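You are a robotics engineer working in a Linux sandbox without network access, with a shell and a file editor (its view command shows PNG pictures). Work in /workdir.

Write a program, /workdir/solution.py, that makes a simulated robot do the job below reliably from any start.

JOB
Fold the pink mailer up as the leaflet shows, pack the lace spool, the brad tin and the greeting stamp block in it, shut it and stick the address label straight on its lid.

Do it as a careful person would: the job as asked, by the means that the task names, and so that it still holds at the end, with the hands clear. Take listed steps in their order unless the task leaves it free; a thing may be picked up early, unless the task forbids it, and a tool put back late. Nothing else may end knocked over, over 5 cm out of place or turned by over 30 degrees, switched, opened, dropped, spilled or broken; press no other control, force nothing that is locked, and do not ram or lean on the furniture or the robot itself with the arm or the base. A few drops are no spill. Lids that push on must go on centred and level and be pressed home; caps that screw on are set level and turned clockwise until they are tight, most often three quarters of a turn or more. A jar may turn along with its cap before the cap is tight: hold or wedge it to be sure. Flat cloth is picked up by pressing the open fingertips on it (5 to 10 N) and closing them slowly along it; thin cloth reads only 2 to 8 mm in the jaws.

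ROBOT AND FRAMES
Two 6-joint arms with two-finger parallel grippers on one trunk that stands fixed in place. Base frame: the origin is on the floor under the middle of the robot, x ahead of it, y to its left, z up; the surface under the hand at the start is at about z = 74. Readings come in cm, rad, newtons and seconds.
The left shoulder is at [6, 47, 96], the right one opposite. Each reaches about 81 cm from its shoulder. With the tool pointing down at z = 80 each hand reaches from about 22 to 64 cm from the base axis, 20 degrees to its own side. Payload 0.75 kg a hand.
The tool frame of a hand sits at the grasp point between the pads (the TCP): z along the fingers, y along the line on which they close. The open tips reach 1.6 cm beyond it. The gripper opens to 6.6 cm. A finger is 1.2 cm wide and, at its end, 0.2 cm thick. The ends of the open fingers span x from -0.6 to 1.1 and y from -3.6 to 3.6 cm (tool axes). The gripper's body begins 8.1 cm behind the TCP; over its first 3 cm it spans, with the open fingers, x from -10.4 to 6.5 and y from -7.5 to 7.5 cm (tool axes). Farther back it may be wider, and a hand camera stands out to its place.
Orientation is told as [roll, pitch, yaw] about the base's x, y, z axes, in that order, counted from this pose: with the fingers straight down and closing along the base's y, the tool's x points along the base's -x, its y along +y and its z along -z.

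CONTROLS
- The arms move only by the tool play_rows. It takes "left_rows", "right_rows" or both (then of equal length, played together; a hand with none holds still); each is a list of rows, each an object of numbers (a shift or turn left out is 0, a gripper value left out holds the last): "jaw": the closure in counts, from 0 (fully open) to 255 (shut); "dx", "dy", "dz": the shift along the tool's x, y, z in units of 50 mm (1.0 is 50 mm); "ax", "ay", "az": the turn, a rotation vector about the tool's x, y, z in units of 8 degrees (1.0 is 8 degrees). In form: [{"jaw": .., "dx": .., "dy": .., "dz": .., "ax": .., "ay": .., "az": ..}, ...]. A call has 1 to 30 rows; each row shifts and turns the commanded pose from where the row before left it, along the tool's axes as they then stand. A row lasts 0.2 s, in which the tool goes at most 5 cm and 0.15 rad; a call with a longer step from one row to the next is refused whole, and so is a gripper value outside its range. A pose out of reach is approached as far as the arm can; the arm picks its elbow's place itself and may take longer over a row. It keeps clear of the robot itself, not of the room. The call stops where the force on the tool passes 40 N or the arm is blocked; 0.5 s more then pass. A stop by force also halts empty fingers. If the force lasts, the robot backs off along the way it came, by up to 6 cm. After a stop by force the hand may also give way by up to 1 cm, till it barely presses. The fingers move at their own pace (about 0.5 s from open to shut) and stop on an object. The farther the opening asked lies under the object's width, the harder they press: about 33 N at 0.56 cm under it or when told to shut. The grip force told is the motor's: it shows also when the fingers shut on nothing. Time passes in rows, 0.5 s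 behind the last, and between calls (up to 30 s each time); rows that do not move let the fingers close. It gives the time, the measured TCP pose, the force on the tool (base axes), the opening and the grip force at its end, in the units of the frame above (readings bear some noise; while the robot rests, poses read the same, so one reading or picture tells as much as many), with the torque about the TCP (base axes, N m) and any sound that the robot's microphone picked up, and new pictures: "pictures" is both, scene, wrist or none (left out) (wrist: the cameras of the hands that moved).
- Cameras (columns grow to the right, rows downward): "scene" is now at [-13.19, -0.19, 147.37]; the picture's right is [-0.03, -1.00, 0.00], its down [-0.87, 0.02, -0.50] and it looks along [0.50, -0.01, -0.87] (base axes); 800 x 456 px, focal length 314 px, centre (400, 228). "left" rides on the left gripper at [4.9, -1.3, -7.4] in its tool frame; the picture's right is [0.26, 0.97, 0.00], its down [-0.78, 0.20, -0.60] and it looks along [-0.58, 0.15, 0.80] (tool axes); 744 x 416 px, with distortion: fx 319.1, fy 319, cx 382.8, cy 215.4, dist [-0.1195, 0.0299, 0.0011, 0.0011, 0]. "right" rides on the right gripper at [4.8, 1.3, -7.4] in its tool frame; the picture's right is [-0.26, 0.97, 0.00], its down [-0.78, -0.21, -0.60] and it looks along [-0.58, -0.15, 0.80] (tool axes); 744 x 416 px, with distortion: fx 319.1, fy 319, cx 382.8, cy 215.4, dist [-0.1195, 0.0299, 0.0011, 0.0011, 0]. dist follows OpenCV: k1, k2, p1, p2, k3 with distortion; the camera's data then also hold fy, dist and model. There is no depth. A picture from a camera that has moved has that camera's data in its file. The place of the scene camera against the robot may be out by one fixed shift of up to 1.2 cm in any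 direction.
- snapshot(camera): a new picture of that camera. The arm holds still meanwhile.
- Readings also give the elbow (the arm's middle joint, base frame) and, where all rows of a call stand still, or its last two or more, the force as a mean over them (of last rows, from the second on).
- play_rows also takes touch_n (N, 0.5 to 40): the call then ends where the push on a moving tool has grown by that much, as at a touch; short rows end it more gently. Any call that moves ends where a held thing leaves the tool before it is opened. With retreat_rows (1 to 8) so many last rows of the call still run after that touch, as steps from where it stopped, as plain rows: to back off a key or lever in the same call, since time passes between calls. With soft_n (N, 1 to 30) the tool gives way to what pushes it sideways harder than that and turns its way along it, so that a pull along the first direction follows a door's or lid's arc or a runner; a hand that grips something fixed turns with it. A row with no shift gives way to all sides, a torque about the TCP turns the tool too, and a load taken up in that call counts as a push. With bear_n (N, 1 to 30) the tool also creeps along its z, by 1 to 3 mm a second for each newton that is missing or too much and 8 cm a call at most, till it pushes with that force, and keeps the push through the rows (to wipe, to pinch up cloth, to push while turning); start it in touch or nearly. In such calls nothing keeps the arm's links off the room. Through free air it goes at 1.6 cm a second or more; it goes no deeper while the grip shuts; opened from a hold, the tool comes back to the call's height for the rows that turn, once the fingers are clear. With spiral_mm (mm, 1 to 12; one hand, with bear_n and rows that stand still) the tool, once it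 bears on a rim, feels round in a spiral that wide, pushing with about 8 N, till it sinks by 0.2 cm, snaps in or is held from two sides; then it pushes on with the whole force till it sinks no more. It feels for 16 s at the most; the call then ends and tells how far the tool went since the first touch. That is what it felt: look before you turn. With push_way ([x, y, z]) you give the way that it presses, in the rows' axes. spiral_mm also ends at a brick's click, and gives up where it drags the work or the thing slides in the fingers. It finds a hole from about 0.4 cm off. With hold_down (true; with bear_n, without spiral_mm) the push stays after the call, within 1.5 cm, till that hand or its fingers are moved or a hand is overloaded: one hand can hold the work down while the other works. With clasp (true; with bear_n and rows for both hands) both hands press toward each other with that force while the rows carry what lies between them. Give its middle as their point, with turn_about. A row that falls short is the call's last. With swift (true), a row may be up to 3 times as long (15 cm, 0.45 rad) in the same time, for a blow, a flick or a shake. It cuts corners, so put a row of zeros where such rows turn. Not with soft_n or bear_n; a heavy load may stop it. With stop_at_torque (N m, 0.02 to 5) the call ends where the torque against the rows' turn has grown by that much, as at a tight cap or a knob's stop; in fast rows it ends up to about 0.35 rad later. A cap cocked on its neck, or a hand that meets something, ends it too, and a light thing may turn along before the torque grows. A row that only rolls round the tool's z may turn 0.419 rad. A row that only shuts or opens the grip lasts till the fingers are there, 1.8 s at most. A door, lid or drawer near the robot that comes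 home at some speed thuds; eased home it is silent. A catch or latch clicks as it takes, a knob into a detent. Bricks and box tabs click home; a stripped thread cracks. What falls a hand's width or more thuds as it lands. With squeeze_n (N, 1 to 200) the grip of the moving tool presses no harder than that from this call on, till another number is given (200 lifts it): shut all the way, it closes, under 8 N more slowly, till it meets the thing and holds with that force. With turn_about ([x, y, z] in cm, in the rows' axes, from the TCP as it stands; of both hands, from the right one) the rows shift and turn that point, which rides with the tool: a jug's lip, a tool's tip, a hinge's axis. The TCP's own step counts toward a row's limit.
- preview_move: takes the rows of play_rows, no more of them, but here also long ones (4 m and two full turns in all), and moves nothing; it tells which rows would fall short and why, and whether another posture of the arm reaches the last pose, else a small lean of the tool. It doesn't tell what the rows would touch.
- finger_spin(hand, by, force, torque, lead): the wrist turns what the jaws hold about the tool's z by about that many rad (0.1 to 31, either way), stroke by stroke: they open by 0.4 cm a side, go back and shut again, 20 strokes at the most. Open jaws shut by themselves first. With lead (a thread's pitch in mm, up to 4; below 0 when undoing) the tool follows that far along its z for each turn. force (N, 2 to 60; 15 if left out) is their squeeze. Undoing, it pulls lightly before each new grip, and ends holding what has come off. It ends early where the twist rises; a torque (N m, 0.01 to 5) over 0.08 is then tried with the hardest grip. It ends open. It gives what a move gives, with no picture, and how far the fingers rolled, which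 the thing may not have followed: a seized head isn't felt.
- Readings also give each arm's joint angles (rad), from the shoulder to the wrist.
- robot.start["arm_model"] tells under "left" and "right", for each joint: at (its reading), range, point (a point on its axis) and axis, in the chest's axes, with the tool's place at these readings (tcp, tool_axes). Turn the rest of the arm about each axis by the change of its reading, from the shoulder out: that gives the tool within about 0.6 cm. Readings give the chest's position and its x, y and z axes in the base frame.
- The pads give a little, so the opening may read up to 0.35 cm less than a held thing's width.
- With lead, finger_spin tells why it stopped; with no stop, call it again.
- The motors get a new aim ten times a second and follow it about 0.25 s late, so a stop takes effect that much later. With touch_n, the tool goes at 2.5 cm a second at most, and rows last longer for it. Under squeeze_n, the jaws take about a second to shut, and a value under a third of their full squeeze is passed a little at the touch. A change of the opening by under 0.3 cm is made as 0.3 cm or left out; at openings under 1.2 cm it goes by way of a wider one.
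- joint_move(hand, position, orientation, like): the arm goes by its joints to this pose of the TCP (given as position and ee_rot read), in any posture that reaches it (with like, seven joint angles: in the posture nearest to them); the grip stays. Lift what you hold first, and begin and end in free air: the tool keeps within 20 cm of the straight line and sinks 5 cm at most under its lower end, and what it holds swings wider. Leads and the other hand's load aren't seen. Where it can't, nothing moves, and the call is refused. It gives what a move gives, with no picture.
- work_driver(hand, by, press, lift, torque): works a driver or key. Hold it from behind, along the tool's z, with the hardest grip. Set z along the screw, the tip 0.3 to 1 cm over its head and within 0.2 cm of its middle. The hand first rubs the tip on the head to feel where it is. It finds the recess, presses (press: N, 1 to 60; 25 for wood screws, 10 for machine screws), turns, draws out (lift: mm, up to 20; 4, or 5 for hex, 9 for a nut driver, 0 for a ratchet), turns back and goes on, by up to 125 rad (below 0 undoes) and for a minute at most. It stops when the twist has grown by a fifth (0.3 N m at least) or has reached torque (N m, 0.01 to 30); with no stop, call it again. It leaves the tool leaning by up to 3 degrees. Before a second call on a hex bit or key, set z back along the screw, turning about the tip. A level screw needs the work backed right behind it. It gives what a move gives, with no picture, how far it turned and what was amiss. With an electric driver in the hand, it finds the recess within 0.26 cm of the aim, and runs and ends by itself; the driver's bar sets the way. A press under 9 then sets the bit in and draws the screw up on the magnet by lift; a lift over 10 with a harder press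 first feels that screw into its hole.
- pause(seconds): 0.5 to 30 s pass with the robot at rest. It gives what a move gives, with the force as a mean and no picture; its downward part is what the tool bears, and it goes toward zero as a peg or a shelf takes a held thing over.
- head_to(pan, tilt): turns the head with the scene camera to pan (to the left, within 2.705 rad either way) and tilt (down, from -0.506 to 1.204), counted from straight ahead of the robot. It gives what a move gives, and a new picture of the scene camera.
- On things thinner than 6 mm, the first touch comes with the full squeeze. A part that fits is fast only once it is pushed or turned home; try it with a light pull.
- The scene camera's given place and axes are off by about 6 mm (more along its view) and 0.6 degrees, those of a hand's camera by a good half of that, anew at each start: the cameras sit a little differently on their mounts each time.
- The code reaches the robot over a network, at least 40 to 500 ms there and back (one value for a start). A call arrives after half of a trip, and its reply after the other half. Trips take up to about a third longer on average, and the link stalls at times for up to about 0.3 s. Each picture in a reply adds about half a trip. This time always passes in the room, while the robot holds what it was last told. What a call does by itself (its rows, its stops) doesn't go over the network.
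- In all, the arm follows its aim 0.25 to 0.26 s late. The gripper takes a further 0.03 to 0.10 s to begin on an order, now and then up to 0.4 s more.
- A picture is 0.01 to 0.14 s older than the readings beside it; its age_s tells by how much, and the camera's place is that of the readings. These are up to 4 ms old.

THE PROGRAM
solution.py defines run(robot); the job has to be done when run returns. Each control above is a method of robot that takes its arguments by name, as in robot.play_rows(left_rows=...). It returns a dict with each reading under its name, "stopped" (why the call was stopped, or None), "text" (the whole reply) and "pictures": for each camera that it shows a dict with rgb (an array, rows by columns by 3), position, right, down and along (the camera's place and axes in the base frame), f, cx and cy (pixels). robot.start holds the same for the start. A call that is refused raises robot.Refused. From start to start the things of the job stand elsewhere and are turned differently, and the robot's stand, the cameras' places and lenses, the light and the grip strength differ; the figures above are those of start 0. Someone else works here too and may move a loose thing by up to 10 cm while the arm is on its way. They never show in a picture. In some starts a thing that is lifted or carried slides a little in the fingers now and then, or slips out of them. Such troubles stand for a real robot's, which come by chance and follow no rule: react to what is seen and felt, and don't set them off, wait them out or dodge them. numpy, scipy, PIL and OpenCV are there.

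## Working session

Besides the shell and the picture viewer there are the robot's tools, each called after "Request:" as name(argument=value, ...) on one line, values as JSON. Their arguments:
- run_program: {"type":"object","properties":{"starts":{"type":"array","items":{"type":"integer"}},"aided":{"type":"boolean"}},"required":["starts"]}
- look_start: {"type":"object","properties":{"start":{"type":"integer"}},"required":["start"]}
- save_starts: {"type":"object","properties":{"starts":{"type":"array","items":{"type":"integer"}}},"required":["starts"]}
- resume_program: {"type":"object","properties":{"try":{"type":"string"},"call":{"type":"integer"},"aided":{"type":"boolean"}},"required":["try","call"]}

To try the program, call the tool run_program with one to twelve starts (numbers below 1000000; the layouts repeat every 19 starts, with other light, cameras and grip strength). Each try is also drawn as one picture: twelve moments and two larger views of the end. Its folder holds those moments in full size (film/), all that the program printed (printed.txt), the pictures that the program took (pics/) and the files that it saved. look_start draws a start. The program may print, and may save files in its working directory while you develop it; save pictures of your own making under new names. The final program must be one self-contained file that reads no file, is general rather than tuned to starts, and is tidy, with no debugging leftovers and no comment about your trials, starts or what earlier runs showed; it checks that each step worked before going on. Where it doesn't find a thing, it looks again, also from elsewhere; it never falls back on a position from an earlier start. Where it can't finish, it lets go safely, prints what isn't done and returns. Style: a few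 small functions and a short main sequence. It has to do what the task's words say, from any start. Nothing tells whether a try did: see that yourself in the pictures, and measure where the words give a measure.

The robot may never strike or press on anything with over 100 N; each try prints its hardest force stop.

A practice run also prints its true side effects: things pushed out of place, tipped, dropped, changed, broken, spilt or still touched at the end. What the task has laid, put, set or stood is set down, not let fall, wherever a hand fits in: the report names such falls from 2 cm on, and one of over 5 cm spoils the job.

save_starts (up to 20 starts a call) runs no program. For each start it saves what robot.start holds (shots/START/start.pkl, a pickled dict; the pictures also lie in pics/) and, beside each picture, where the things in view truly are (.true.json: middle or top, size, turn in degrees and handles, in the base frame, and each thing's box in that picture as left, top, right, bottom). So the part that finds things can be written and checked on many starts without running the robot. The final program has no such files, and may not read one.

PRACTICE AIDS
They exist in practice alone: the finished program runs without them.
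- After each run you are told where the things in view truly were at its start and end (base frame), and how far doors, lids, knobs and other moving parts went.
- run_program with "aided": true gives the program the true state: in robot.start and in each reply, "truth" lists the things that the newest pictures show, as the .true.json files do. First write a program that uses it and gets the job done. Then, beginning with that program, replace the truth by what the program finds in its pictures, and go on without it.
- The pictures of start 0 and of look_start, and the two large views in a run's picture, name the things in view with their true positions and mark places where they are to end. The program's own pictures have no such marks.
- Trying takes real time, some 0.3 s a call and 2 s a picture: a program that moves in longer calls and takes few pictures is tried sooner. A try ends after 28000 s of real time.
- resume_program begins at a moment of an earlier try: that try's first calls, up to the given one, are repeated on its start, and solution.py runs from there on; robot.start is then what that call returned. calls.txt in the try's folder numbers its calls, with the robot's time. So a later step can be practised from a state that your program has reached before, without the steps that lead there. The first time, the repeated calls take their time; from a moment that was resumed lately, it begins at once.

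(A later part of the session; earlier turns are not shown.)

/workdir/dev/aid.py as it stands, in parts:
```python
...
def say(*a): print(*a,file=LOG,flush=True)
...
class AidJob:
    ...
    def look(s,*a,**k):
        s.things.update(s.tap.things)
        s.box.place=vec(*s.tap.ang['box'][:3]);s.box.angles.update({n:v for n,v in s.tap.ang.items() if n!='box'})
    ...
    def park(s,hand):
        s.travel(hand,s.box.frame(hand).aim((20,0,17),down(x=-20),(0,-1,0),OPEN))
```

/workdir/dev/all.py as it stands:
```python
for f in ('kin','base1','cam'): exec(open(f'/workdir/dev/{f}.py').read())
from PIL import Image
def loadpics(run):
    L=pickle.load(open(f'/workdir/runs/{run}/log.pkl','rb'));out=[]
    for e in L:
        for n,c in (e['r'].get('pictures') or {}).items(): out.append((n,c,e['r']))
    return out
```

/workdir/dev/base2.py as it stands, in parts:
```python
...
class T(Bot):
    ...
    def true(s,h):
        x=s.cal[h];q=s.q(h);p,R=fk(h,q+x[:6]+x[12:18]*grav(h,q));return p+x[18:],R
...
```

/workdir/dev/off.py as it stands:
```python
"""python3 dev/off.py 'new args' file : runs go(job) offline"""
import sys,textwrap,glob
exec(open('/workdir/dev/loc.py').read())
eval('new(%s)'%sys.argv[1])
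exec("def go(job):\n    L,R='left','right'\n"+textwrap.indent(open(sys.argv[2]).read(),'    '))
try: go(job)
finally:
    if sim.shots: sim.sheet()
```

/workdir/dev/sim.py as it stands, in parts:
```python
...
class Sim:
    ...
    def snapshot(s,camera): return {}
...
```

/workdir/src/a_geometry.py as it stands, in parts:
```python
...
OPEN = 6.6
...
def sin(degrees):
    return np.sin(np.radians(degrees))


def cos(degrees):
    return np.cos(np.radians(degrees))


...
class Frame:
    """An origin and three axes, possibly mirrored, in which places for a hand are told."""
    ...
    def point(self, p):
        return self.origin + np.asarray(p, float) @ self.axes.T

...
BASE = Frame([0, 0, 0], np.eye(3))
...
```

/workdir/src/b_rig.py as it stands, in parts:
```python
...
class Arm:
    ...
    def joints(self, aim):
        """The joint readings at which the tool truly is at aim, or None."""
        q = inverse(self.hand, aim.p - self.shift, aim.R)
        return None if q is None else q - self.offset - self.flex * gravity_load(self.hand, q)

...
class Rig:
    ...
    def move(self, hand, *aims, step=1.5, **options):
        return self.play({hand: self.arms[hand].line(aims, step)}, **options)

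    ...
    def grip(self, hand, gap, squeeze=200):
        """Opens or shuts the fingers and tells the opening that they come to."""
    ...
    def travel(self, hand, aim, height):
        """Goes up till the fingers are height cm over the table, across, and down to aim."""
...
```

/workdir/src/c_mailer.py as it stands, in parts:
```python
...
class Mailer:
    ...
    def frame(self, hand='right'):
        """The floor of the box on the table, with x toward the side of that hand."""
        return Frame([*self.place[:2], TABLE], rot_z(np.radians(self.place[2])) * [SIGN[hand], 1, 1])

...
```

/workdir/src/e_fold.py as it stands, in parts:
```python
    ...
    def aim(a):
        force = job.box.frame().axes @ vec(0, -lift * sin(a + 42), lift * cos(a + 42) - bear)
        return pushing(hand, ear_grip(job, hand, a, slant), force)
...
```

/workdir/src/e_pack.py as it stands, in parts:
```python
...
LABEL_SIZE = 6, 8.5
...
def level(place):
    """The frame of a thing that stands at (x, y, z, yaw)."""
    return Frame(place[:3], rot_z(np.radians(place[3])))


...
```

```bash
cd /workdir; cat src/e_pack.py src/e_shut.py; cat dev/mk2.sh; cat /tmp/o.sh /tmp/b.sh /tmp/x.txt
```

```text
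# ---------------------------------------------------------------- packing

Item = namedtuple('Item', 'size berth lean')
ITEMS = {'stamp block': Item((4.4, 2.4, 1.7), (0, -2.1), 5),
         'brad tin': Item((4, 4, 1.7), (3.5, 1.4), 19),
         'lace spool': Item((4.2, 4.2, 1.7), (-3.5, 1.4), 19)}
LABEL_SIZE = 6, 8.5
GRIP_HEIGHT = .45


def level(place):
    """The frame of a thing that stands at (x, y, z, yaw)."""
    return Frame(place[:3], rot_z(np.radians(place[3])))


def hand_points(gap):
    """Points all over a hand, in its tool frame."""
    parts = [(-3, 3, -7.5, 7.5, -12, -8.1), (-10.4, -3, -2.6, 2.6, -15, -10), (3, 6.5, -3.6, 3.6, -11, -6.8)]
    points = [np.mgrid[a:b:6j, c:d:11j, e:f:2j].reshape(3, -1).T for a, b, c, d, e, f in parts]
    across, out, depth = np.mgrid[-1:1:3j, 0:1:2j, 0:9.7:20j].reshape(3, -1)
    thickness = gap / 2 + out * np.minimum(.2 + .32 * depth, 2.6)
    points += [np.column_stack([.25 + across * (.45 + .27 * depth), s * thickness, 1.6 - depth]) for s in (-1, 1)]
    return np.vstack(points)


def clearance(aim, blocks):
    """The distance between a hand and the nearest of some blocks (frame, middle, size)."""
    points = aim.p + hand_points(aim.gap) @ aim.R.T
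    beyond = [abs(frame.local(points) - middle) - np.divide(size, 2) for frame, middle, size in blocks]
    return min((np.linalg.norm(np.maximum(b, 0), axis=1) + np.minimum(b.max(1), 0)).min() for b in beyond)


def obstacles(job, but):
    """The robot's deck, the open box, the feeder with its label, and the things to be packed."""
    floor, feeder = job.box.frame(), level(job.things['label'])
    return [(BASE, (-2, 0, 78), (40, 200, 10.6)), (floor, (0, 0, 3.3), (19, 11.6, 6.6)), (floor, (0, 6, 15), (28, 2, 17)),
            (feeder, (0, 4.05, -4), (12, 11.8, 8)), (feeder, (0, 0, 0), (*LABEL_SIZE, .4)),
            *((level(job.things[name]), (0, 0, .85), ITEMS[name].size) for name in ITEMS if name != but)]


def item_grip(place, name, gap=0):
    return level(place).aim((0, 0, GRIP_HEIGHT), down(y=ITEMS[name].lean), (0, 1, 0), gap)


def best_grip(job, hand, name):
    """The way to take a thing that leaves the hand most room."""
    *spot, yaw = job.things[name]
    width, depth, _ = ITEMS[name].size
    aims = [item_grip((*spot, yaw + spin), name, width + 1.8) for spin in range(0, 360, 15 if width == depth else 180)]
    blocks, arm = obstacles(job, name), job.rig.arms[hand]
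    aims = [aim for aim in aims if arm.joints(aim) is not None and arm.joints(shifted(aim, z=11)) is not None]
    if not aims:
        raise Failed(f'the {name} is out of reach')
    return max(aims, key=lambda aim: min(clearance(aim, blocks), 1.5) - .1 * abs(arm.joints(aim)[5]))


def pick(job, hand, name):
    """Takes a thing by its sides and lifts it."""
    aim = best_grip(job, hand, name)
    job.travel(hand, aim)
    job.rig.grip(hand, 0, squeeze=15)
    job.rig.move(hand, shifted(aim._replace(gap=0), z=11))


def stow(job, hand, name):
    """Sets the thing in the hand down on its place in the box."""
    floor, (width, _, _), berth = job.box.frame(), ITEMS[name].size, ITEMS[name].berth

    def at(x, y, z, gap=0):
        return item_grip((*floor.point((x, y, z)), job.box.place[2]), name, gap)
    gate = SIGN[hand] * 17, -2, 11
    job.travel(hand, at(*gate))
    job.rig.move(hand, at(*berth, 9), at(*berth, 1.2))
    job.rig.move(hand, at(*berth, .1), step=.3)
    job.rig.grip(hand, width + .8)
    job.rig.move(hand, at(*berth, 9, width + .8), at(*gate, width + .8))


# ---------------------------------------------------------------- shutting

def twist_tuck(job, hand):
    """Pinches the tuck flap from the side and twists it over."""
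    def at(angle, gap=0, u=5.6):
        return job.box.panel('tuck flap', hand, {'tuck flap': angle}).aim((u, TUCK_Y + 3, 0), (-1, 0, 0), (0, 1, 0), gap)
    job.travel(hand, at(0, 4, 13))
    job.rig.move(hand, at(0, 4))
    job.rig.grip(hand, 0)
    job.rig.move(hand, *map(at, range(0, 111, 10)))
    job.rig.wait(3)
    job.rig.move(hand, *map(at, range(100, 54, -15)))
    let_go(job, hand, 3, rise=9)


def pinch_flat(job, hand, name, spot, lean, force, first):
    """Rolls a flap of the upright lid over with the front finger and pinches it flat; it springs back to just over square."""
    side, lid = job.box.frame(hand), job.box.panel('lid', hand)

    def at(angle, push=0., out=0.):
        flap = job.box.panel(name, hand, {name: angle})
        tip = flap.point((*spot, -.2 - out))
        gap = np.clip(lid.local(tip)[2] + max(0, 120 - angle) / 10, 0, OPEN)
        toward = flap.axes[:, 2] - lid.axes[:, 2] * min(0, cos(angle))
        return pushing(hand, side.aim(side.local(tip), down(x=-lean), (1, 0, 0), gap, finger=(0, -1, 0)), push * toward)
    job.travel(hand, at(first, out=1.8))
    job.rig.move(hand, *(at(angle, force) for angle in np.linspace(first + 10, 165, 16)), step=.6)
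    job.rig.move(hand, at(180)._replace(gap=0))
    job.rig.wait(10)
    job.rig.move(hand, *map(at, range(165, 89, -15)), at(90, out=1.5))


def hold_front(job, hand):
    """Takes the box by its front wall and presses it on the table."""
    def at(gap):
        return job.box.frame(hand).aim((3.9, -HALF_DEPTH, 4.5), down(x=-40), (1, 0, 0), gap)
    job.travel(hand, at(3))
    job.rig.grip(hand, 0)
    job.rig.move(hand, pushing(hand, at(0), vec(0, 0, -12)), step=.3)


def close_lid(job, hand):
    """Takes the corner between lid and tuck flap between the fingers, guides the flap in and presses the lid home."""
    side = job.box.frame(hand)

    def astride(lid, tuck, force=0.):
        lean, reach = max(0, lid - 34), np.interp(lid, (0, 34, 66), (4.3, 5, 4))
        front, back = 180 - tuck - lid + lean, lid - lean
        gap = min(OPEN, reach * (sin(front) + max(0, cos(front)) * np.tan(np.radians(back))) + .3 + max(0, 108 - tuck) / 9)
        flap = job.box.panel('tuck flap', hand, {'lid': lid, 'tuck flap': tuck})
        aim = side.aim(side.local(flap.point((1, TUCK_Y + reach, -.15))), down(x=lid / 6 - 20, y=lean), (1, 0, 0), gap, (0, -1, 0))
        return pushing(hand, aim, side.axes @ vec(0, lid / 250 * force, -force))

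    def on_lid(angle, force):
        tip = side.local(job.box.panel('lid', hand, {'lid': angle}).point((1, TUCK_Y - 3.5, -.15)))
        return pushing(hand, side.aim(tip, down(x=-10, y=90 - angle), (1, 0, 0), OPEN, (0, 1, 0)), vec(0, 0, -force))
    first = job.box.angles['tuck flap']
    job.travel(hand, shifted(astride(0, first), z=1.5))
    job.rig.move(hand, *(astride(0, tuck, (tuck - first) / 8) for tuck in np.linspace(first, 114, 9)), step=.6)
    for a in (3, 27, 45, 57):
        job.rig.move(hand, *(astride(lid, 117, 10) for lid in range(a, {3: 27, 27: 45, 45: 57, 57: 67}[a], 3)), step=.5)
    job.rig.move(hand, *(on_lid(angle, 7) for angle in range(70, 91, 4)), on_lid(90, 18), step=.4)
    job.rig.wait(5)
    job.rig.move(hand, on_lid(90, 0), shifted(on_lid(90, 0), z=4), step=.5)


TUCK_ROLL = 'tuck flap', (1, TUCK_Y + 4.3), 20, 7
WING_SPOT = WING_X + 4.1, 16.6
# usage: sh dev/mk2.sh 'code for go(job)' START [RUN CALL]
cd /workdir; cat src/a_geometry.py src/b_rig.py src/c_mailer.py src/e_*.py dev/cal.py dev/aid.py > solution.py
python3 - "$@" >> solution.py <<'EOP'
import sys,pickle,textwrap
a=sys.argv
if len(a)>3: print('N0=%s\nSTATE=%r'%(a[4],pickle.load(open(f'runs/{a[3]}/states.pkl','rb'))[int(a[4])]))
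else: print('N0=0;STATE=None')
print(f'''
def go(job):
    L,R='left','right'
{textwrap.indent(a[1],'    ')}
def run(robot):
    job=AidJob(robot,CAL[{a[2]}],STATE,N0)
    try: go(job)
    except Exception:
        import traceback;say(traceback.format_exc()[-700:])
    job.tap.save()
''')
EOP
python3 -c "compile(open('solution.py').read(),'s','exec')"
cd /workdir; python3 dev/off.py "$1" /tmp/x.txt 2>&1 | grep -v -E "^[0-9]+ (tr |travel.restate|[a-z_.]*wait).*\| *$" | cut -c1-190
cd /workdir; d=$(ls -dt runs/*_start* | head -1); [ -n "$1" ] && d=runs/$1; echo $d; grep -v -E "^[0-9]+ (tr |travel.restate|[a-z_.]*wait).*\| *$" $d/out.txt | sed -E "s/ (spool|tin|block)\[[^]]*\]t[0-4]\b//g" | cut -c1-200 | tail -n ${2:-200}
job.height=22
close_lid(job,R)
job.rig.wait(10)
```

```bash
cd /workdir; cat dev/aid.py dev/cal.py dev/cam.py; cat dev/t5.py; cat dev/fit0.py
```

```text
import pickle, os
np.set_printoptions(precision=2,suppress=True,linewidth=170)
LOG=open('out.txt','w')
def say(*a): print(*a,file=LOG,flush=True)
def tidy(t):
    import re
    return re.sub(r'-0(?![.\d])','0',re.sub(r' +',' ',t).replace('[ ','[').replace('. ',' ').replace(' ]',']').replace('.]',']')).replace('travel.travel','tr')
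def short(n): return ''.join(w[0] for w in n.split())
class Tap:
    """logs calls and stores the job's state after each"""
    def __init__(s,robot,n=0): s._r=robot;s.start=robot.start;s.Refused=robot.Refused;s.n=n;s.states={};s.job=None;s.log=[];s.last='';s.ang={};s.shown={};s.b0=0;s.things={}
    def see(s,r):
        out=''
        for t in r.get('truth',[]):
            n={'greeting stamp block':'stamp block','address label':'label'}.get(t['name'],t['name'])
            if n in('stamp block','brad tin','lace spool','label'):
                v=vec(*t['centre'][:2],t['centre'][2]-t['size'][2]/2,t['yaw'])
                if n not in s.things or abs(v-s.things[n])@[1,1,1,.05]>.25: out+=f" {n.split()[-1]}{v.round(1)}t{t['tilt']:.0f}"
                s.things[n]=v
        return out
    def keep(s):
        if s.job: s.states[s.n]=pickle.dumps(dict(arms={h:{**a.__dict__,'aim':tuple(a.aim)} for h,a in s.job.rig.arms.items()},box=s.job.box.__dict__,ang=s.ang,things=s.things))
    def save(s):
        s.keep();pickle.dump(s.states,open('states.pkl','wb'));pickle.dump(s.log,open('log.pkl','wb'))
    def __getattr__(s,name):
        def f(**k):
            import traceback
            r=getattr(s._r,name)(**k);s.n+=1;job=s.job
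            if name=='snapshot': s.keep();return r
            st=[f.name for f in traceback.extract_stack()[:-1] if f.name not in('play','move','run','f','<module>','<lambda>')][-2:]
            out=f'{s.n} '+'.'.join(st)
            for h in HANDS:
                a=job.rig.arms[h];a.read(r)
                if h+'_rows' in k:
                    p,R=a.true_pose();F=job.box.frame(h)
                    out+=f' {h[0]} {F.local(p+R@[.25,0,1.6]).round(1)} e{((p-a.aim.p)@F.axes).round(1)} F{(a.force@F.axes).round(0)} w{a.gap:.1f}'+(f'/{r[h+"_finger_force"]:.0f}' if r.get(h+'_finger_force',0)>3 and a.gap>.3 else '')
            for t in r.get('truth',[]):
                if 'now' in t: s.ang[t['name'][12:]]=t['now']
                if t['name']=='pink mailer': s.ang['box']=[*t['centre'][:2],t['yaw'],t['tilt']]
            mv=s.see(r)
            an=' '.join(f'{short(n)}={v:.0f}' for n,v in s.ang.items() if n!='box' and abs(v-getattr(s,'shown',{}).get(n,0))>1.5)
            s.shown={**getattr(s,'shown',{}),**{n:v for n,v in s.ang.items() if n!='box' and abs(v-getattr(s,'shown',{}).get(n,0))>1.5}}
            b=np.array(s.ang.get('box',[0]*4))
            if abs(b-getattr(s,'b0',0)).dot([1,1,.3,.3])>.4: an+=f' box{b.round(1)}';s.b0=b
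            snd=[l for l in r['text'].split('\n') if 'sound' in l or 'hear' in l or 'click' in l or 'out of reach' in l]
            say(tidy(out),'|',tidy(an+mv),(r['stopped'] or '')[:80],*r.get('hits',[]),*snd)
            s.log.append(dict(r=r,n=s.n,ang=dict(s.ang),told={h:a.told for h,a in job.rig.arms.items()},hands=[h for h in HANDS if h+'_rows' in k]))
            if (r['stopped'] and 'left the tool' not in r['stopped']) or 'out of reach' in r['text']:
                for h in HANDS:
                    if h+'_rows' in k or r['stopped']: job.rig.arms[h].stop()
            s.keep();return r
        return f
class AidJob:
    def __init__(s,robot,cal=None,state=None,n=0):
        s.tap=Tap(robot,n);s.tap.job=s;s.rig=Rig(s.tap);s.box=Mailer(0,0,0);s.height=9
        if cal:
            for h,x in zip(HANDS,np.array(cal)):
                a=s.rig.arms[h];a.offset,a.flex,a.shift=x[:6],x[12:18],x[18:];a.stop()
        if state:
            st=pickle.loads(state);s.box.__dict__=st['box'];s.tap.ang=st['ang'];s.tap.things=st.get('things',{})
            for h in HANDS: s.rig.arms[h].__dict__={**st['arms'][h],'aim':Aim(*st['arms'][h]['aim'])}
        for t in robot.start['truth']:
            if 'now' in t: s.tap.ang[t['name'][12:]]=t['now']
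            if t['name']=='pink mailer': s.tap.ang['box']=[*t['centre'][:2],t['yaw'],t['tilt']]
        s.tap.see(robot.start);s.things={};s.look()
    def look(s,*a,**k):
        s.things.update(s.tap.things)
        s.box.place=vec(*s.tap.ang['box'][:3]);s.box.angles.update({n:v for n,v in s.tap.ang.items() if n!='box'})
    def bw(s): say('   bw',s.tap.ang['back wall'])
    def shot(s,tag,eye=(-35,10,12)):
        if 'sim' in globals(): sim.shot(tag,eye)
    def travel(s,hand,aim,low=False):
        if low: s.rig.move(hand,aim,free=True)
        else: s.rig.travel(hand,aim,s.height)
    def park(s,hand):
        s.travel(hand,s.box.frame(hand).aim((20,0,17),down(x=-20),(0,-1,0),OPEN))
CAL={3:[[0.00515, 0.00228, -0.00296, -0.02277, 0.02506, -0.01202, -0.44805, -0.17163, 0.47073, -0.00297, -0.00292, 0.00136, 0.0, 0.00028, -0.0003, 0.00459, 0.00373, -0.0, 0.27051, -0.11332, 0.06628], [0.01694, 0.00283, 0.0008, -0.0704, 0.0036, 0.01914, -0.11447, 0.0108, -0.57901, -0.00114, -2e-05, 0.00085, -0.0, 0.00037, -0.00131, -0.01071, -0.00921, 0.0, -0.05988, 0.24077, -0.29801]],0:[[0.01112, 0.00758, -0.0134, -0.02215, -0.00796, 0.01954, 0.09337, 0.14294, 0.04867, 0.0005, 0.00619, -0.00165, 0.0, -0.00061, 0.00376, 0.00368, 0.00147, 0.0, 0.01861, 0.20852, 0.14365], [-0.01078, -0.01746, 0.0186, 0.02031, -0.00771, -0.0133, 0.02454, -0.07769, 0.13386, 0.00813, -0.0034, -0.00073, 0.0, 0.0012, -0.00061, 0.00753, 0.00135, 0.0, 0.05711, 0.08139, 0.09693]]}
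import cv2
def cam_axes(c): return np.column_stack([c['right'],c['down'],c['along']])
def project(c,P,pose=None):
    p,R=(c['position'],cam_axes(c)) if pose is None else pose
    X=(np.asarray(P,float)-p)@R;z=np.maximum(X[...,2],1e-3);x,y=X[...,0]/z,X[...,1]/z
    r2=x*x+y*y
    if 'dist' in c:
        k1,k2,p1,p2,k3=c['dist'];g=1+r2*(k1+r2*(k2+r2*k3))
        x,y=x*g+2*p1*x*y+p2*(r2+2*x*x),y*g+p1*(r2+2*y*y)+2*p2*x*y
    return np.stack([c['f']*x+c['cx'],c.get('fy',c['f'])*y+c['cy']],-1)
def rays(c,uv,pose=None):
    R=cam_axes(c) if pose is None else pose[1]
    K=np.array([[c['f'],0,c['cx']],[0,c.get('fy',c['f']),c['cy']],[0,0,1]])
    n=cv2.undistortPointsIter(np.asarray(uv,float).reshape(-1,1,2),K,np.array(c.get('dist',np.zeros(5)),float),None,None,(3,30,1e-9))[:,0]
    return np.column_stack([n,np.ones(len(n))])@R.T
exec(open('dev/all.py').read());exec(open('dev/fit0.py').read())
g0=dict(fy=11.9,ey=11.75,ecx=12.1,ex_=14.6,ecy=10.3,ix=22.45,iy0=5.35,iy1=5.15,w1x=10.2,w1y=12.7,w2x=12.,w2y=14.4,wx=13.8,w3y=17.,w4y=20.4,w5y=22.2,tx=7.8,ty=28.45,sx=8.65,sy0=1.8,sy1=4.15,sl=5.88)
def half(g):
    globals().update({'g_'+k:v for k,v in g.items()})
    return [(1.5,-g_fy),(8.8,-g_fy),None,(9.2,-g_ey),(g_ecx,-g_ey),(g_ex_,-g_ecy),(g_ex_,-6.8),None,(16.4,-g_iy0),(g_ix,-g_iy1),None,(g_ix,-1.6),(g_ix,1.6),None,(g_ix,g_iy1),(16.4,g_iy0),None,(g_ex_,6.8),(g_ex_,g_ecy),(g_ecx,g_ey),(10.5,g_ey),None,(g_w1x,g_w1y),(g_w2x,g_w2y),(g_wx,g_w3y),(g_wx,g_w4y),(8.4,g_w5y),None,(g_tx,23.3),(g_tx,26.4),None,(5.6,g_ty),(0,g_ty)]
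CNT={}
def outl(g):
    P=[];N=[];hf=half(g)
    for i,(a,b) in enumerate(zip(hf,hf[1:])):
        if a is None or b is None: continue
        a,b=np.array(a,float),np.array(b,float);L=np.linalg.norm(b-a);n=CNT.setdefault(i,max(1,int(L/.4)));d=(b-a)/L
        p=a+np.outer((np.arange(n)+.5)/n,b-a)
        for s in(1,-1): P.append(np.c_[s*p[:,0],p[:,1],0*p[:,0]]);N.append(np.tile([s*d[1],-d[0],0],(n,1)))
    return np.vstack(P),np.vstack(N)
def grav(h,q):
    P,R,pts,ax=chain(h,q);S,E,W=pts[0],pts[2],pts[3]
    m=[((S+E)/2,.8,1),((E+W)/2,.7,2),(W+R[:,2]*8,.9,5)]
    return np.array([sum(np.cross(c-pts[j],[0,0,-9.81*k])@ax[j]/100 for c,k,l in m if l>=j) for j in range(6)])
def campose(h,c,r,x):
    q=q6(r[h+'_joint angles']);pt,Rt=np.array(r[h+'_position']),rot_of(r[h+'_ee_rot'])
    p0,Ra=fk(h,q);p1,R1=fk(h,q+x[:6]+x[12:18]*grav(h,q));D=R1@Ra.T
    pc=Rt.T@(c['position']-pt)+x[6:9];Rc=ex(x[9:12])@Rt.T@cam_axes(c)
    return pt+p1-p0+D@Rt@pc+x[18:21],D@Rt@Rc
if __name__=='__main__':
  runs=(('003_start3',[31.2,-2.5,74.25],-91.7),('003_start0',[31.5,-7.0,74.25],-53.8))
  keys=list(g0)[:18];G=np.array([g0[k] for k in keys])
  sig=np.r_[[.05]*6,[.3]*3,[.01]*3,[.01]*6,[.5]*3]
  X=np.zeros((2,2,21));Bx=np.zeros((2,3));data=[]
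  for i,(run,c0,yaw) in enumerate(runs):
    for n,c,r,pose,cnt,med,obs,sd in pickle.load(open(f'v/{run}.fit','rb')):
        if n!='scene': data.append([i,n,c,r,pose,pinkness(c['rgb'])])
  def place(i,P,b): return P@rz(np.radians(runs[i][2])+b[2]).T+runs[i][1]+[b[0],b[1],0]
  for it,reach in enumerate((6,8,5,4,4,3,3)):
    P,N=outl({**g0,**dict(zip(keys,G))});obs=[]
    for i,n,c,r,pose,(pk,val) in data:
        if it: pose=campose(n,c,r,X[i,int(n=='right')])
        Pw=place(i,P,Bx[i]);obs.append(match(c,pk,val,Pw,place(i,P+N,Bx[i])-Pw,pose,reach))
    def un(v): return v[:84].reshape(2,2,21),v[84:90].reshape(2,3),v[90:]
    def f(v,split=False):
        X,Bx,G=un(v);P,N=outl({**g0,**dict(zip(keys,G))});Pw=[place(i,P,Bx[i]) for i in(0,1)];out=[]
        for (i,n,c,r,_,_),(g,q,nn) in zip(data,obs):
            out.append(((project(c,Pw[i][g],campose(n,c,r,X[i,int(n=='right')]))-q[g])*nn[g]).sum(1))
        if split: return out
        return np.r_[np.concatenate(out)*.5,(X/sig).ravel(),(Bx/[.03,.03,.005]).ravel(),(G-[g0[k] for k in keys])/.3]
    o=least_squares(f,np.r_[X.ravel(),Bx.ravel(),G],loss='soft_l1',f_scale=.7,max_nfev=12,x_scale=np.r_[np.tile(sig,4),[.03,.03,.005]*2,[.3]*18]);X,Bx,G=un(o.x)
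    print(it,np.array([np.median(abs(a)) for a in f(o.x,True)]).mean())
  print(dict(zip(keys,G.round(2).tolist())),Bx)
  for x in X.reshape(4,21): print('dq',np.degrees(x[:6]),'cam',x[6:9],np.degrees(x[9:12]),'comp',np.degrees(x[12:18]),'base',x[18:])
  pickle.dump((X,Bx,G,keys),open('v/ba.pkl','wb'))
from scipy.optimize import least_squares
from scipy.ndimage import map_coordinates
HALF=[(0,-10.9),(.7,-11.2),(1.,-11.9),(9,-11.9),(12.4,-11.6),(14.75,-10.4),(14.75,-5.85),None,(14.9,-5.65),(15.65,-5.65),None,(15.7,-5.3),(22.4,-5.25),None,(22.4,-1.8),(22.4,1.8),None,(22.4,5.25),(15.7,5.3),None,(14.75,5.85),(14.75,10.4),(12.4,11.6),(10,11.8),None,(10,12.7),(11.5,13.9),(13,15.8),(13.9,18),(13.9,20.9),(8.22,22.4),None,(7.75,23),(7.75,26.6),(7.2,28),(5.75,28.6),(0,28.6)]
def outline(half,step=.4):
    P=[];N=[]
    for a,b in zip(half,half[1:]):
        if a is None or b is None: continue
        a,b=np.array(a,float),np.array(b,float);L=np.linalg.norm(b-a);n=max(1,int(L/step));d=(b-a)/L
        for k in range(n):
            p=a+(b-a)*(k+.5)/n
            for s in(1,-1): P.append([s*p[0],p[1],0]);N.append([s*d[1],-d[0],0])
    return np.array(P),np.array(N)
def pinkness(rgb):
    a=cv2.GaussianBlur(rgb.astype(np.float32),(0,0),.8);s=a.sum(2)+30
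    return (a[...,0]+a[...,2]-2*a[...,1])/s, a.max(2)
def match(c,pk,val,P,N,pose,reach):
    u=project(c,P,pose);n=project(c,P+.1*N,pose)-u;n/=np.linalg.norm(n,axis=1)[:,None]+1e-9
    t=np.arange(-reach-4,reach+4.1);S=u[:,None]+n[:,None]*t[None,:,None]
    H,W=pk.shape;ins=(S[...,0]>1)&(S[...,0]<W-2)&(S[...,1]>1)&(S[...,1]<H-2)
    a=map_coordinates(pk,[S[...,1],S[...,0]],order=1);v=map_coordinates(val,[S[...,1],S[...,0]],order=1)*ins
    g=a[:,3:-5]-a[:,5:-3];ok=(v[:,:-8]>110)&(v[:,8:]>110)&(a[:,:-8]>.08)&(a[:,8:]<.05)
    gg=g*ok*np.exp(-.5*(t[4:-4]/reach)**2);k=np.clip(gg.argmax(1),1,g.shape[1]-2);i=np.arange(len(k))
    good=gg[i,k]>.012
    den=g[i,k-1]-2*g[i,k]+g[i,k+1];off=np.clip(.5*(g[i,k-1]-g[i,k+1])/np.minimum(den,-1e-6),-1,1)
    return good,u+n*(t[4:-4][k]+off)[:,None],n
def fitcam(c,P,N):
    pk,val=pinkness(c['rgb']);p0,Rc=c['position'],cam_axes(c);x=np.zeros(6)
    pose=lambda x:(p0+x[:3],ex(x[3:])@Rc)
    for reach in (40,30,20,12,8,5,4,4):
        g,q,n=match(c,pk,val,P,N,pose(x),reach)
        f=lambda x:np.r_[((project(c,P[g],pose(x))-q[g])*n[g]).sum(1)/max(1,reach/6),x[:3]/1.,x[3:]/.05]
        o=least_squares(f,x,loss='cauchy',f_scale=1.);x=o.x
    cov=np.linalg.inv(o.jac.T@o.jac)
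    return pose(x),x,g.sum(),np.median(abs(o.fun[:-6])),(P[g],q[g],n[g]),np.sqrt(np.diag(cov))
```

```bash
cd /workdir; ls runs/070_start0 runs/070_start0/pics | head -40; tail -5 runs/070_start0/out.txt | cut -c1-600; ls shots/0 shots/0/pics; python3 -c "
import json;d=json.load(open('shots/0/pics/000_scene.true.json'));print(json.dumps(d)[:3500])"
```

```text
runs/070_start0:
calls.txt
film
film.png
log.pkl
out.txt
pics
printed.txt
solution.py
states.pkl

runs/070_start0/pics:
326_scene.json
326_scene.png
272 go.close_lid l [20 -0.1 16.6] e[-0.1 -0.1 -0.4] F[0 0 0] w6.6 r [1.5 -1.9 7.7] e[-0.6 0.1 0.9] F[1 -2 11] w4.5 |  
273 go.close_lid r [1.3 -4.7 6.6] e[-0.8 1.1 2.2] F[3 -2 19] w6.6 | l=91 tf=88 box[36.3 -0.6 -89 0] spool[37.6 3 74.2 -169]t0 tin[37 -4.4 74.2 165]t0 block[33.9 -0.5 74.2 -92]t0 
274 close_lid.wait |  
275 go.close_lid r [0.9 -4.8 11] e[-0.1 0.3 0.3] F[0 1 -3] w6.6 |  
276 go.wait |  
shots/0:
pics
start.pkl

shots/0/pics:
000_left.json
000_left.png
000_left.true.json
000_right.json
000_right.png
000_right.true.json
000_scene.json
000_scene.png
000_scene.true.json
{"time_s": 0.0, "things": [{"name": "pink mailer", "centre": [31.5, -7.0, 74.1], "size": [18.6, 11.3, 0.3], "yaw": -54.0, "tilt": 0, "foot_top_z": [74.0, 74.3], "box": [379, 186, 459, 248]}, {"name": "lace spool", "centre": [28.0, 34.5, 75.3], "size": [4.2, 4.2, 1.7], "yaw": 88.0, "tilt": 0, "foot_top_z": [74.5, 76.2], "box": [251, 221, 270, 238]}, {"name": "pink mailer inside", "top": [31.9, -6.8, 74.3], "size": [14.2, 8.6], "yaw": -54.0}, {"name": "brad tin", "centre": [27.6, 25.1, 75.3], "size": [4.0, 4.0, 1.7], "yaw": -92.0, "tilt": 0, "foot_top_z": [74.5, 76.2], "box": [288, 222, 305, 238]}, {"name": "greeting stamp block", "centre": [32.8, 29.6, 75.3], "size": [4.4, 2.4, 1.7], "yaw":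 -92.0, "tilt": 0, "foot_top_z": [74.5, 76.2], "box": [272, 208, 292, 219]}, {"name": "address label", "centre": [39.6, 29.4, 82.0], "size": [6.0, 8.5, 0.0], "yaw": -92.0, "tilt": 0, "foot_top_z": [81.9, 82.1], "box": [264, 164, 293, 191]}, {"name": "pink mailer back wall", "centre": [38.6, -1.8, 74.1], "moves": "turns", "axis": [0.59, -0.8, 0.0], "pivot": [36.1, -3.7, 74.1], "now": -0.0, "shut_open": [90.0, 0.0], "box": [367, 173, 431, 220]}, {"name": "pink mailer left back ear", "centre": [31.7, 7.4, 74.1], "handles": [[30.2, 8.7, 74.1]], "moves": "turns", "axis": [0.8, 0.59, 0.0], "pivot": [33.4, 5.5, 74.1], "now": 0.0, "shut_open": [90.0, 0.0], "box": [355, 205, 379, 229]}, {"name": "pink mailer lid", "centre": [45.6, 3.3, 74.1], "moves": "turns", "axis": [0.59, -0.8, 0.0], "pivot": [41.2, 0.1, 74.1], "now": -0.0, "shut_open": [90.0, 0.0], "box": [347, 152, 415, 203]}, {"name": "pink mailer left outer wall", "centre": [24.1, 3.0, 74.1], "moves": "turns", "axis": [0.8, 0.59, 0.0], "pivot": [26.0, 0.5, 74.1], "now": -0.0, "shut_open": [90.0, 0.0], "box": [359, 221, 403, 249]}, {"name": "pink mailer right back ear", "centre": [45.3, -11.1, 74.1], "handles": [[46.2, -12.9, 74.1]], "moves": "turns", "axis": [-0.8, -0.59, 0.0], "pivot": [44.0, -9.0, 74.1], "now": 0.0, "shut_open": [90.0, 0.0], "box": [417, 168, 443, 186]}, {"name": "pink mailer front wall", "centre": [24.5, -12.2, 74.1], "moves": "turns", "axis": [-0.59, 0.8, 0.0], "pivot": [27.0, -10.4, 74.1], "now": 0.0, "shut_open": [90.0, 0.0], "box": [410, 213, 475, 248]}, {"name": "pink mailer left lid wing", "centre": [39.4, 11.8, 74.1], "handles": [[38.9, 14.3, 74.1]], "moves": "turns", "axis": [0.8, 0.59, 0.0], "pivot": [40.6, 9.8, 74.1], "now": 0.0, "shut_open": [90.0, 0.0], "box": [336, 180, 368, 205]}, {"name":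 "pink mailer right outer wall", "centre": [39.0, -17.1, 74.1], "moves": "turns", "axis": [-0.8, -0.59, 0.0], "pivot": [37.1, -14.5, 74.1], "now": -0.0, "shut_open": [90.0, 0.0], "box": [432, 175, 476, 213]}, {"name": "pink mailer left wall top", "centre": [22.1, 5.8, 74.1], "moves": "turns", "axis": [0.8, 0.59, 0.0], "pivot": [22.3, 5.5, 74.1], "now": 0.0, "shut_open": [90.0, 0.0], "box": [358, 234, 372, 249]}, {"name": "pink mailer right lid wing", "centre": [51.9, -5.1, 74.1], "handles": [[54.1, -6.3, 74.1]], "moves": "turns", "axis": [-0.8, -0.59, 0.0], "pivot": [50.3, -3.4, 74.1], "now": 0.0, "shut_open": [90.0, 0.0], "box": [394, 149, 419, 174]}]}
```

View /workdir/runs/070_start0/film.png

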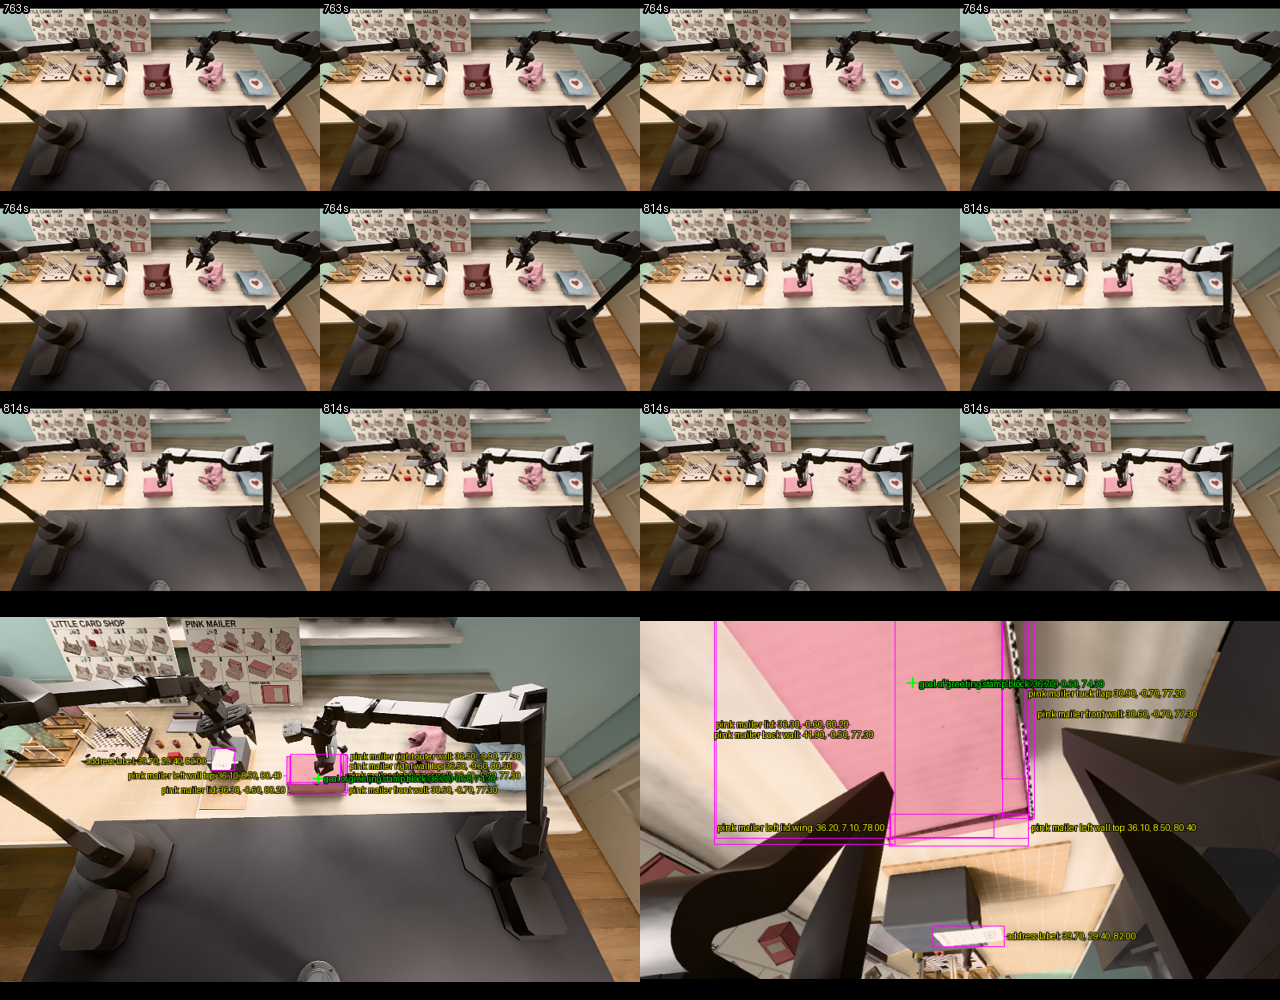

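```bash
cd /workdir; cat runs/070_start0/out.txt | cut -c1-220; ls runs/060_start0/pics; cat dev/sheet.py
```

```text
264 tr r [0.9 5.6 21.9] e[-0.1 -0.2 0.3] F[-3 3 2] w6.6 | bw=89 lbe=90 low=90 rbe=90 fw=90 llw=103 row=90 lwt=92 rlw=103 liw=88 tf=54 rwt=81 riw=99 lfe=90 rfe=90 box[37.8 -0.4 -87 0] 
265 go.close_lid r [0.9 3.4 15.5] e[-0.4 -0.4 0.9] F[2 -2 9] w4.3 | l=8 tf=115 box[37.8 -0.4 -87 2] spool[39.1 3.2 74.4 -165]t2 tin[39.2 -3.9 74.4 169]t2 block[36 -0.4 74.4 -89]t2 
266 go.close_lid r [1.4 0.8 12.6] e[-0.3 0.2 1.2] F[-3 3 6] w5.0 | bw=91 l=30 tf=112 box[38.9 -0.3 -85 0] spool[39.9 3.3 74.2 -164]t0 tin[40 -3.8 74.2 169]t0 block[36.7 -0.3 74.2 -88]t0 
267 go.close_lid r [1.6 -0.6 10] e[-0.2 0.1 0.7] F[-6 5 2] w5.5 | l=51 tf=110 
268 go.close_lid r [1.6 -0.8 9.8] e[-0.3 1 1.7] F[2 -1 1] w5.3 | l=53 stopped in row 2 (right hand): the held thing left the tool; the commanded pose 
269 go.close_lid l [20 -0.1 16.6] e[-0.1 -0.1 -0.4] F[-1 2 1] w6.6 r [1.5 -1 9.3] e[-0.5 0.6 1.2] F[0 0 3] w5.0 | l=58 spool[40.1 3.4 74.2 -165]t0 tin[40.2 -3.8 74.2 169]t0 block[36.8 -0.2 74.2 -89]t0 stopped in row 5 (r
270 go.close_lid l [20 -0.1 16.6] e[-0.1 -0.1 -0.4] F[0 1 0] w6.6 r [1.6 -1.4 8.8] e[-0.4 0.1 0.7] F[-6 3 0] w5.0 | l=63 tf=106 
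271 go.close_lid r [1.5 -1.9 7.7] e[-0.6 0.2 0.8] F[-1 0 4] w4.6 | l=72 tf=102 box[39.2 -0.2 -85 0] stopped in row 8 (right hand): the held thing left the tool; the commanded pose 
272 go.close_lid l [20 -0.1 16.6] e[-0.1 -0.1 -0.4] F[0 0 0] w6.6 r [1.5 -1.9 7.7] e[-0.6 0.1 0.9] F[1 -2 11] w4.5 |  
273 go.close_lid r [1.3 -4.7 6.6] e[-0.8 1.1 2.2] F[3 -2 19] w6.6 | l=91 tf=88 box[36.3 -0.6 -89 0] spool[37.6 3 74.2 -169]t0 tin[37 -4.4 74.2 165]t0 block[33.9 -0.5 74.2 -92]t0 
274 close_lid.wait |  
275 go.close_lid r [0.9 -4.8 11] e[-0.1 0.3 0.3] F[0 1 -3] w6.6 |  
276 go.wait |  
235_left.json
235_left.png
246_left.json
246_left.png
258_left.json
258_left.png
269_left.json
269_left.png
import sys,glob
from PIL import Image,ImageDraw
def sheet(files,out,cols=4,w=400,crop=None):
    ims=[Image.open(f).convert('RGB') for f in files]
    if crop: ims=[i.crop(crop) for i in ims]
    h=int(w*ims[0].height/ims[0].width)
    S=Image.new('RGB',(cols*w,h*((len(ims)+cols-1)//cols)))
    for k,(i,f) in enumerate(zip(ims,files)):
        i=i.resize((w,h),Image.LANCZOS);ImageDraw.Draw(i).text((3,3),f.split('/')[-1][:-4],fill=(0,255,0));S.paste(i,(k%cols*w,k//cols*h))
    S.save(out)
if __name__=='__main__':
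    sheet(sys.argv[3:],'v/a.png',int(sys.argv[1]),int(sys.argv[2]))
```

```bash
cd /workdir; python3 dev/sheet.py 2 744 runs/060_start0/pics/*left.png
```

```text
(no output)
```

View /workdir/v/a.png

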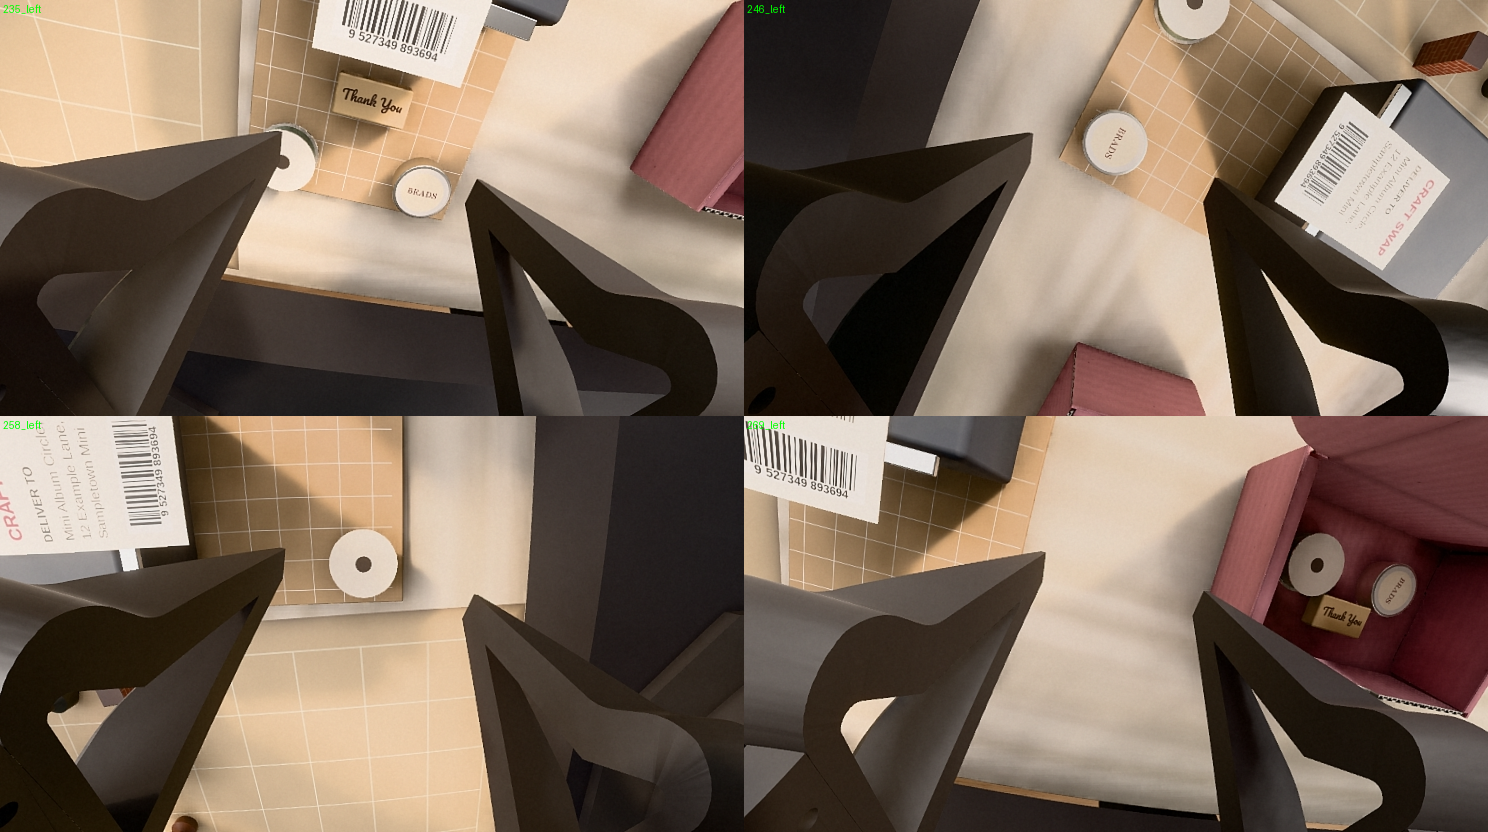

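```bash
cd /workdir; cat > src/e_tag.py <<'EOF'


# ---------------------------------------------------------------- the label

BITE, PITCH = 1.3, 40


def label_grip(frame, camera, gap=0, y=0, z=0, pitch=PITCH):
    """The aim for fingers that hold the near end of a label by its faces."""
    return frame.aim((0, y + BITE - LABEL_SIZE[1] / 2, z), (0, cos(pitch), -sin(pitch)), (camera, 0, 0), gap)
EOF
cat > /tmp/x.txt <<'EOF'
job.height=13
job.park(R);job.look()
fr=level(job.things['label']);say(job.things['label'])
for c in (1,-1): say(c,job.rig.arms[L].joints(label_grip(fr,c)), job.rig.arms[L].joints(label_grip(Frame(job.box.frame().point((2,0,6.6)),job.box.frame().axes),c,z=1)))
c=1
job.travel(R,BASE.aim((41,12,85),(0,1,-.8),(0,.5,1),OPEN))
def shot(): job.tap.snapshot(camera='left');job.tap.snapshot(camera='right')
job.travel(L,label_grip(fr,c,3,y=-3))
shot()
job.rig.move(L,label_grip(fr,c,3),step=.6)
shot()
job.rig.grip(L,0)
shot()
job.rig.move(L,label_grip(fr,c,0,y=-1,z=2),step=.5)
shot()
job.rig.move(L,label_grip(fr,c,0,y=-1,z=5),step=.5)
shot()
job.rig.move(L,label_grip(fr,c,0,y=-1,z=10),step=.5)
shot()
EOF
sh dev/mk2.sh "$(cat /tmp/x.txt)" 0 070_start0 275
```

```text
(no output)
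```

Request:
resume_program(try="070_start0", call=275, aided=true)

```text
start 0: the program ran to its end; ended at 840 s after 25 calls; force stops 0; side effects: swap label is still touched; picture: runs/071_start0/film.png
truly, at the start (base frame, cm): pink mailer middle [31.5, -7.0, 74.1], turned -54.0 degrees; lace spool middle [28.0, 34.5, 75.3], turned 88.0 degrees; pink mailer inside top [31.9, -6.8, 74.3], turned -54.0 degrees; brad tin middle [27.6, 25.1, 75.3], turned -92.0 degrees; greeting stamp block middle [32.8, 29.6, 75.3], turned -92.0 degrees; address label middle [39.6, 29.4, 82.0], turned -92.0 degrees; pink mailer back wall middle [38.6, -1.8, 74.1], turned to -0.0 degrees (shut 90.0, open 0.0); pink mailer left back ear middle [31.7, 7.4, 74.1], turned to 0.0 degrees (shut 90.0, open 0.0); pink mailer lid middle [45.6, 3.3, 74.1], turned to -0.0 degrees (shut 90.0, open 0.0); pink mailer left outer wall middle [24.1, 3.0, 74.1], turned to -0.0 degrees (shut 90.0, open 0.0); pink mailer right back ear middle [45.3, -11.1, 74.1], turned to 0.0 degrees (shut 90.0, open 0.0); pink mailer front wall middle [24.5, -12.2, 74.1], turned to 0.0 degrees (shut 90.0, open 0.0); pink mailer left lid wing middle [39.4, 11.8, 74.1], turned to 0.0 degrees (shut 90.0, open 0.0); pink mailer right outer wall middle [39.0, -17.1, 74.1], turned to -0.0 degrees (shut 90.0, open 0.0); pink mailer left wall top middle [22.1, 5.8, 74.1], turned to 0.0 degrees (shut 90.0, open 0.0); pink mailer right lid wing middle [51.9, -5.1, 74.1], turned to 0.0 degrees (shut 90.0, open 0.0)
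truly, at the end (base frame, cm): pink mailer middle [36.3, -0.6, 74.1], turned -89.0 degrees; address label middle [37.9, 29.4, 90.6], turned -91.0 degrees; pink mailer left wall top middle [36.1, 8.5, 80.4], turned to 91.8 degrees (shut 90.0, open 0.0); pink mailer left lid wing middle [36.2, 7.1, 78.0], turned to 102.9 degrees (shut 90.0, open 0.0); pink mailer left outer wall middle [36.1, 8.8, 77.3], turned to 89.6 degrees (shut 90.0, open 0.0); pink mailer left inner wall middle [36.1, 8.1, 77.3], turned to 87.5 degrees (shut 90.0, open 0.0); pink mailer lid middle [36.3, -0.6, 80.2], turned to 91.2 degrees (shut 90.0, open 0.0); pink mailer back wall middle [41.9, -0.5, 77.3], turned to 91.2 degrees (shut 90.0, open 0.0); pink mailer front wall middle [30.6, -0.7, 77.3], turned to 89.2 degrees (shut 90.0, open 0.0); label feeder middle [43.8, 29.2, 78.2], turned -92.0 degrees; brown project board middle [37.6, 29.5, 74.2], turned -92.0 degrees; pink mailer right wall top middle [36.5, -9.6, 80.5], turned to 80.7 degrees (shut 90.0, open 0.0); pink mailer right inner wall middle [36.4, -9.2, 77.5], turned to 98.5 degrees (shut 90.0, open 0.0); pink mailer right outer wall middle [36.5, -9.9, 77.3], turned to 89.6 degrees (shut 90.0, open 0.0); little rose pot middle [52.5, 50.8, 75.6], turned 90.0 degrees; little dress form middle [46.0, 57.0, 77.5], turned 90.0 degrees
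truly, parts that move: pink mailer back wall turns from 90 (shut) to 0 (open) degrees: -0 at the start, -0 to 91.2 on the way, 91.2 at the end; pink mailer left back ear turns from 90 (shut) to 0 (open) degrees: 0 at the start, 0 to 89.5 on the way, 89.5 at the end; pink mailer lid turns from 90 (shut) to 0 (open) degrees: -0 at the start, -0.2 to 91.2 on the way, 91.2 at the end; pink mailer left outer wall turns from 90 (shut) to 0 (open) degrees: -0 at the start, -0 to 89.6 on the way, 89.6 at the end; pink mailer right back ear turns from 90 (shut) to 0 (open) degrees: 0 at the start, 0 to 89.5 on the way, 89.5 at the end; pink mailer front wall turns from 90 (shut) to 0 (open) degrees: 0 at the start, 0 to 89.9 on the way, 89.2 at the end; pink mailer left lid wing turns from 90 (shut) to 0 (open) degrees: 0 at the start, 0 to 103.2 on the way, 102.9 at the end; pink mailer right outer wall turns from 90 (shut) to 0 (open) degrees: -0 at the start, -0 to 89.6 on the way, 89.6 at the end
```

```bash
cd /workdir; sh /tmp/b.sh; python3 dev/sheet.py 4 480 $(ls runs/071_start0/pics/*{left,right}.png | sort)
```

```text
runs/071_start0
276 tr r [0.9 -3.2 13.3] e[-0.1 0.3 0.4] F[0 0 -3] w6.6 | bw=91 lbe=90 l=91 low=90 rbe=90 fw=89 llw=103 row=90 lwt=92 rlw=103 liw=88 tf=88 rwt=81 riw=98 lfe=90 rfe=90 box[36.3 -0.6 -89 0] 
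[ 39.7  29.4  82.  -92. ]
1 [ 0.86  0.21  2.6  -2.    0.69 -1.99] [ 1.35  0.82  1.33 -1.01  1.08 -2.79]
-1 [ 0.87  0.22  2.59 -1.97  0.69  1.14] [ 1.35  0.84  1.3  -1.    1.09  0.34]
286 _run_code.go l [29.9 1.2 8] e[-0.2 0.2 0] F[2 -2 2] w3.0 |  
289 go.grip l [29.9 1.7 8.9] e[-0.2 0.7 0.8] F[5 -9 18] w0.0 |  label[40 29.4 82.9 -91]t0 
292 _run_code.go l [30.1 0.1 10.3] e[-0.1 0.1 0.3] F[-3 2 -4] w0.0 |  label[38.4 29.6 83.6 -91]t20 
295 _run_code.go l [29.9 0.2 13.4] e[-0.2 0.2 0.4] F[0 1 -3] w0.0 |  label[37.9 29.4 85.4 -91]t44 
298 _run_code.go l [30.1 0.2 18.4] e[-0.1 0.2 0.4] F[0 1 -3] w0.0 |  label[37.9 29.5 90.5 -91]t44 
```

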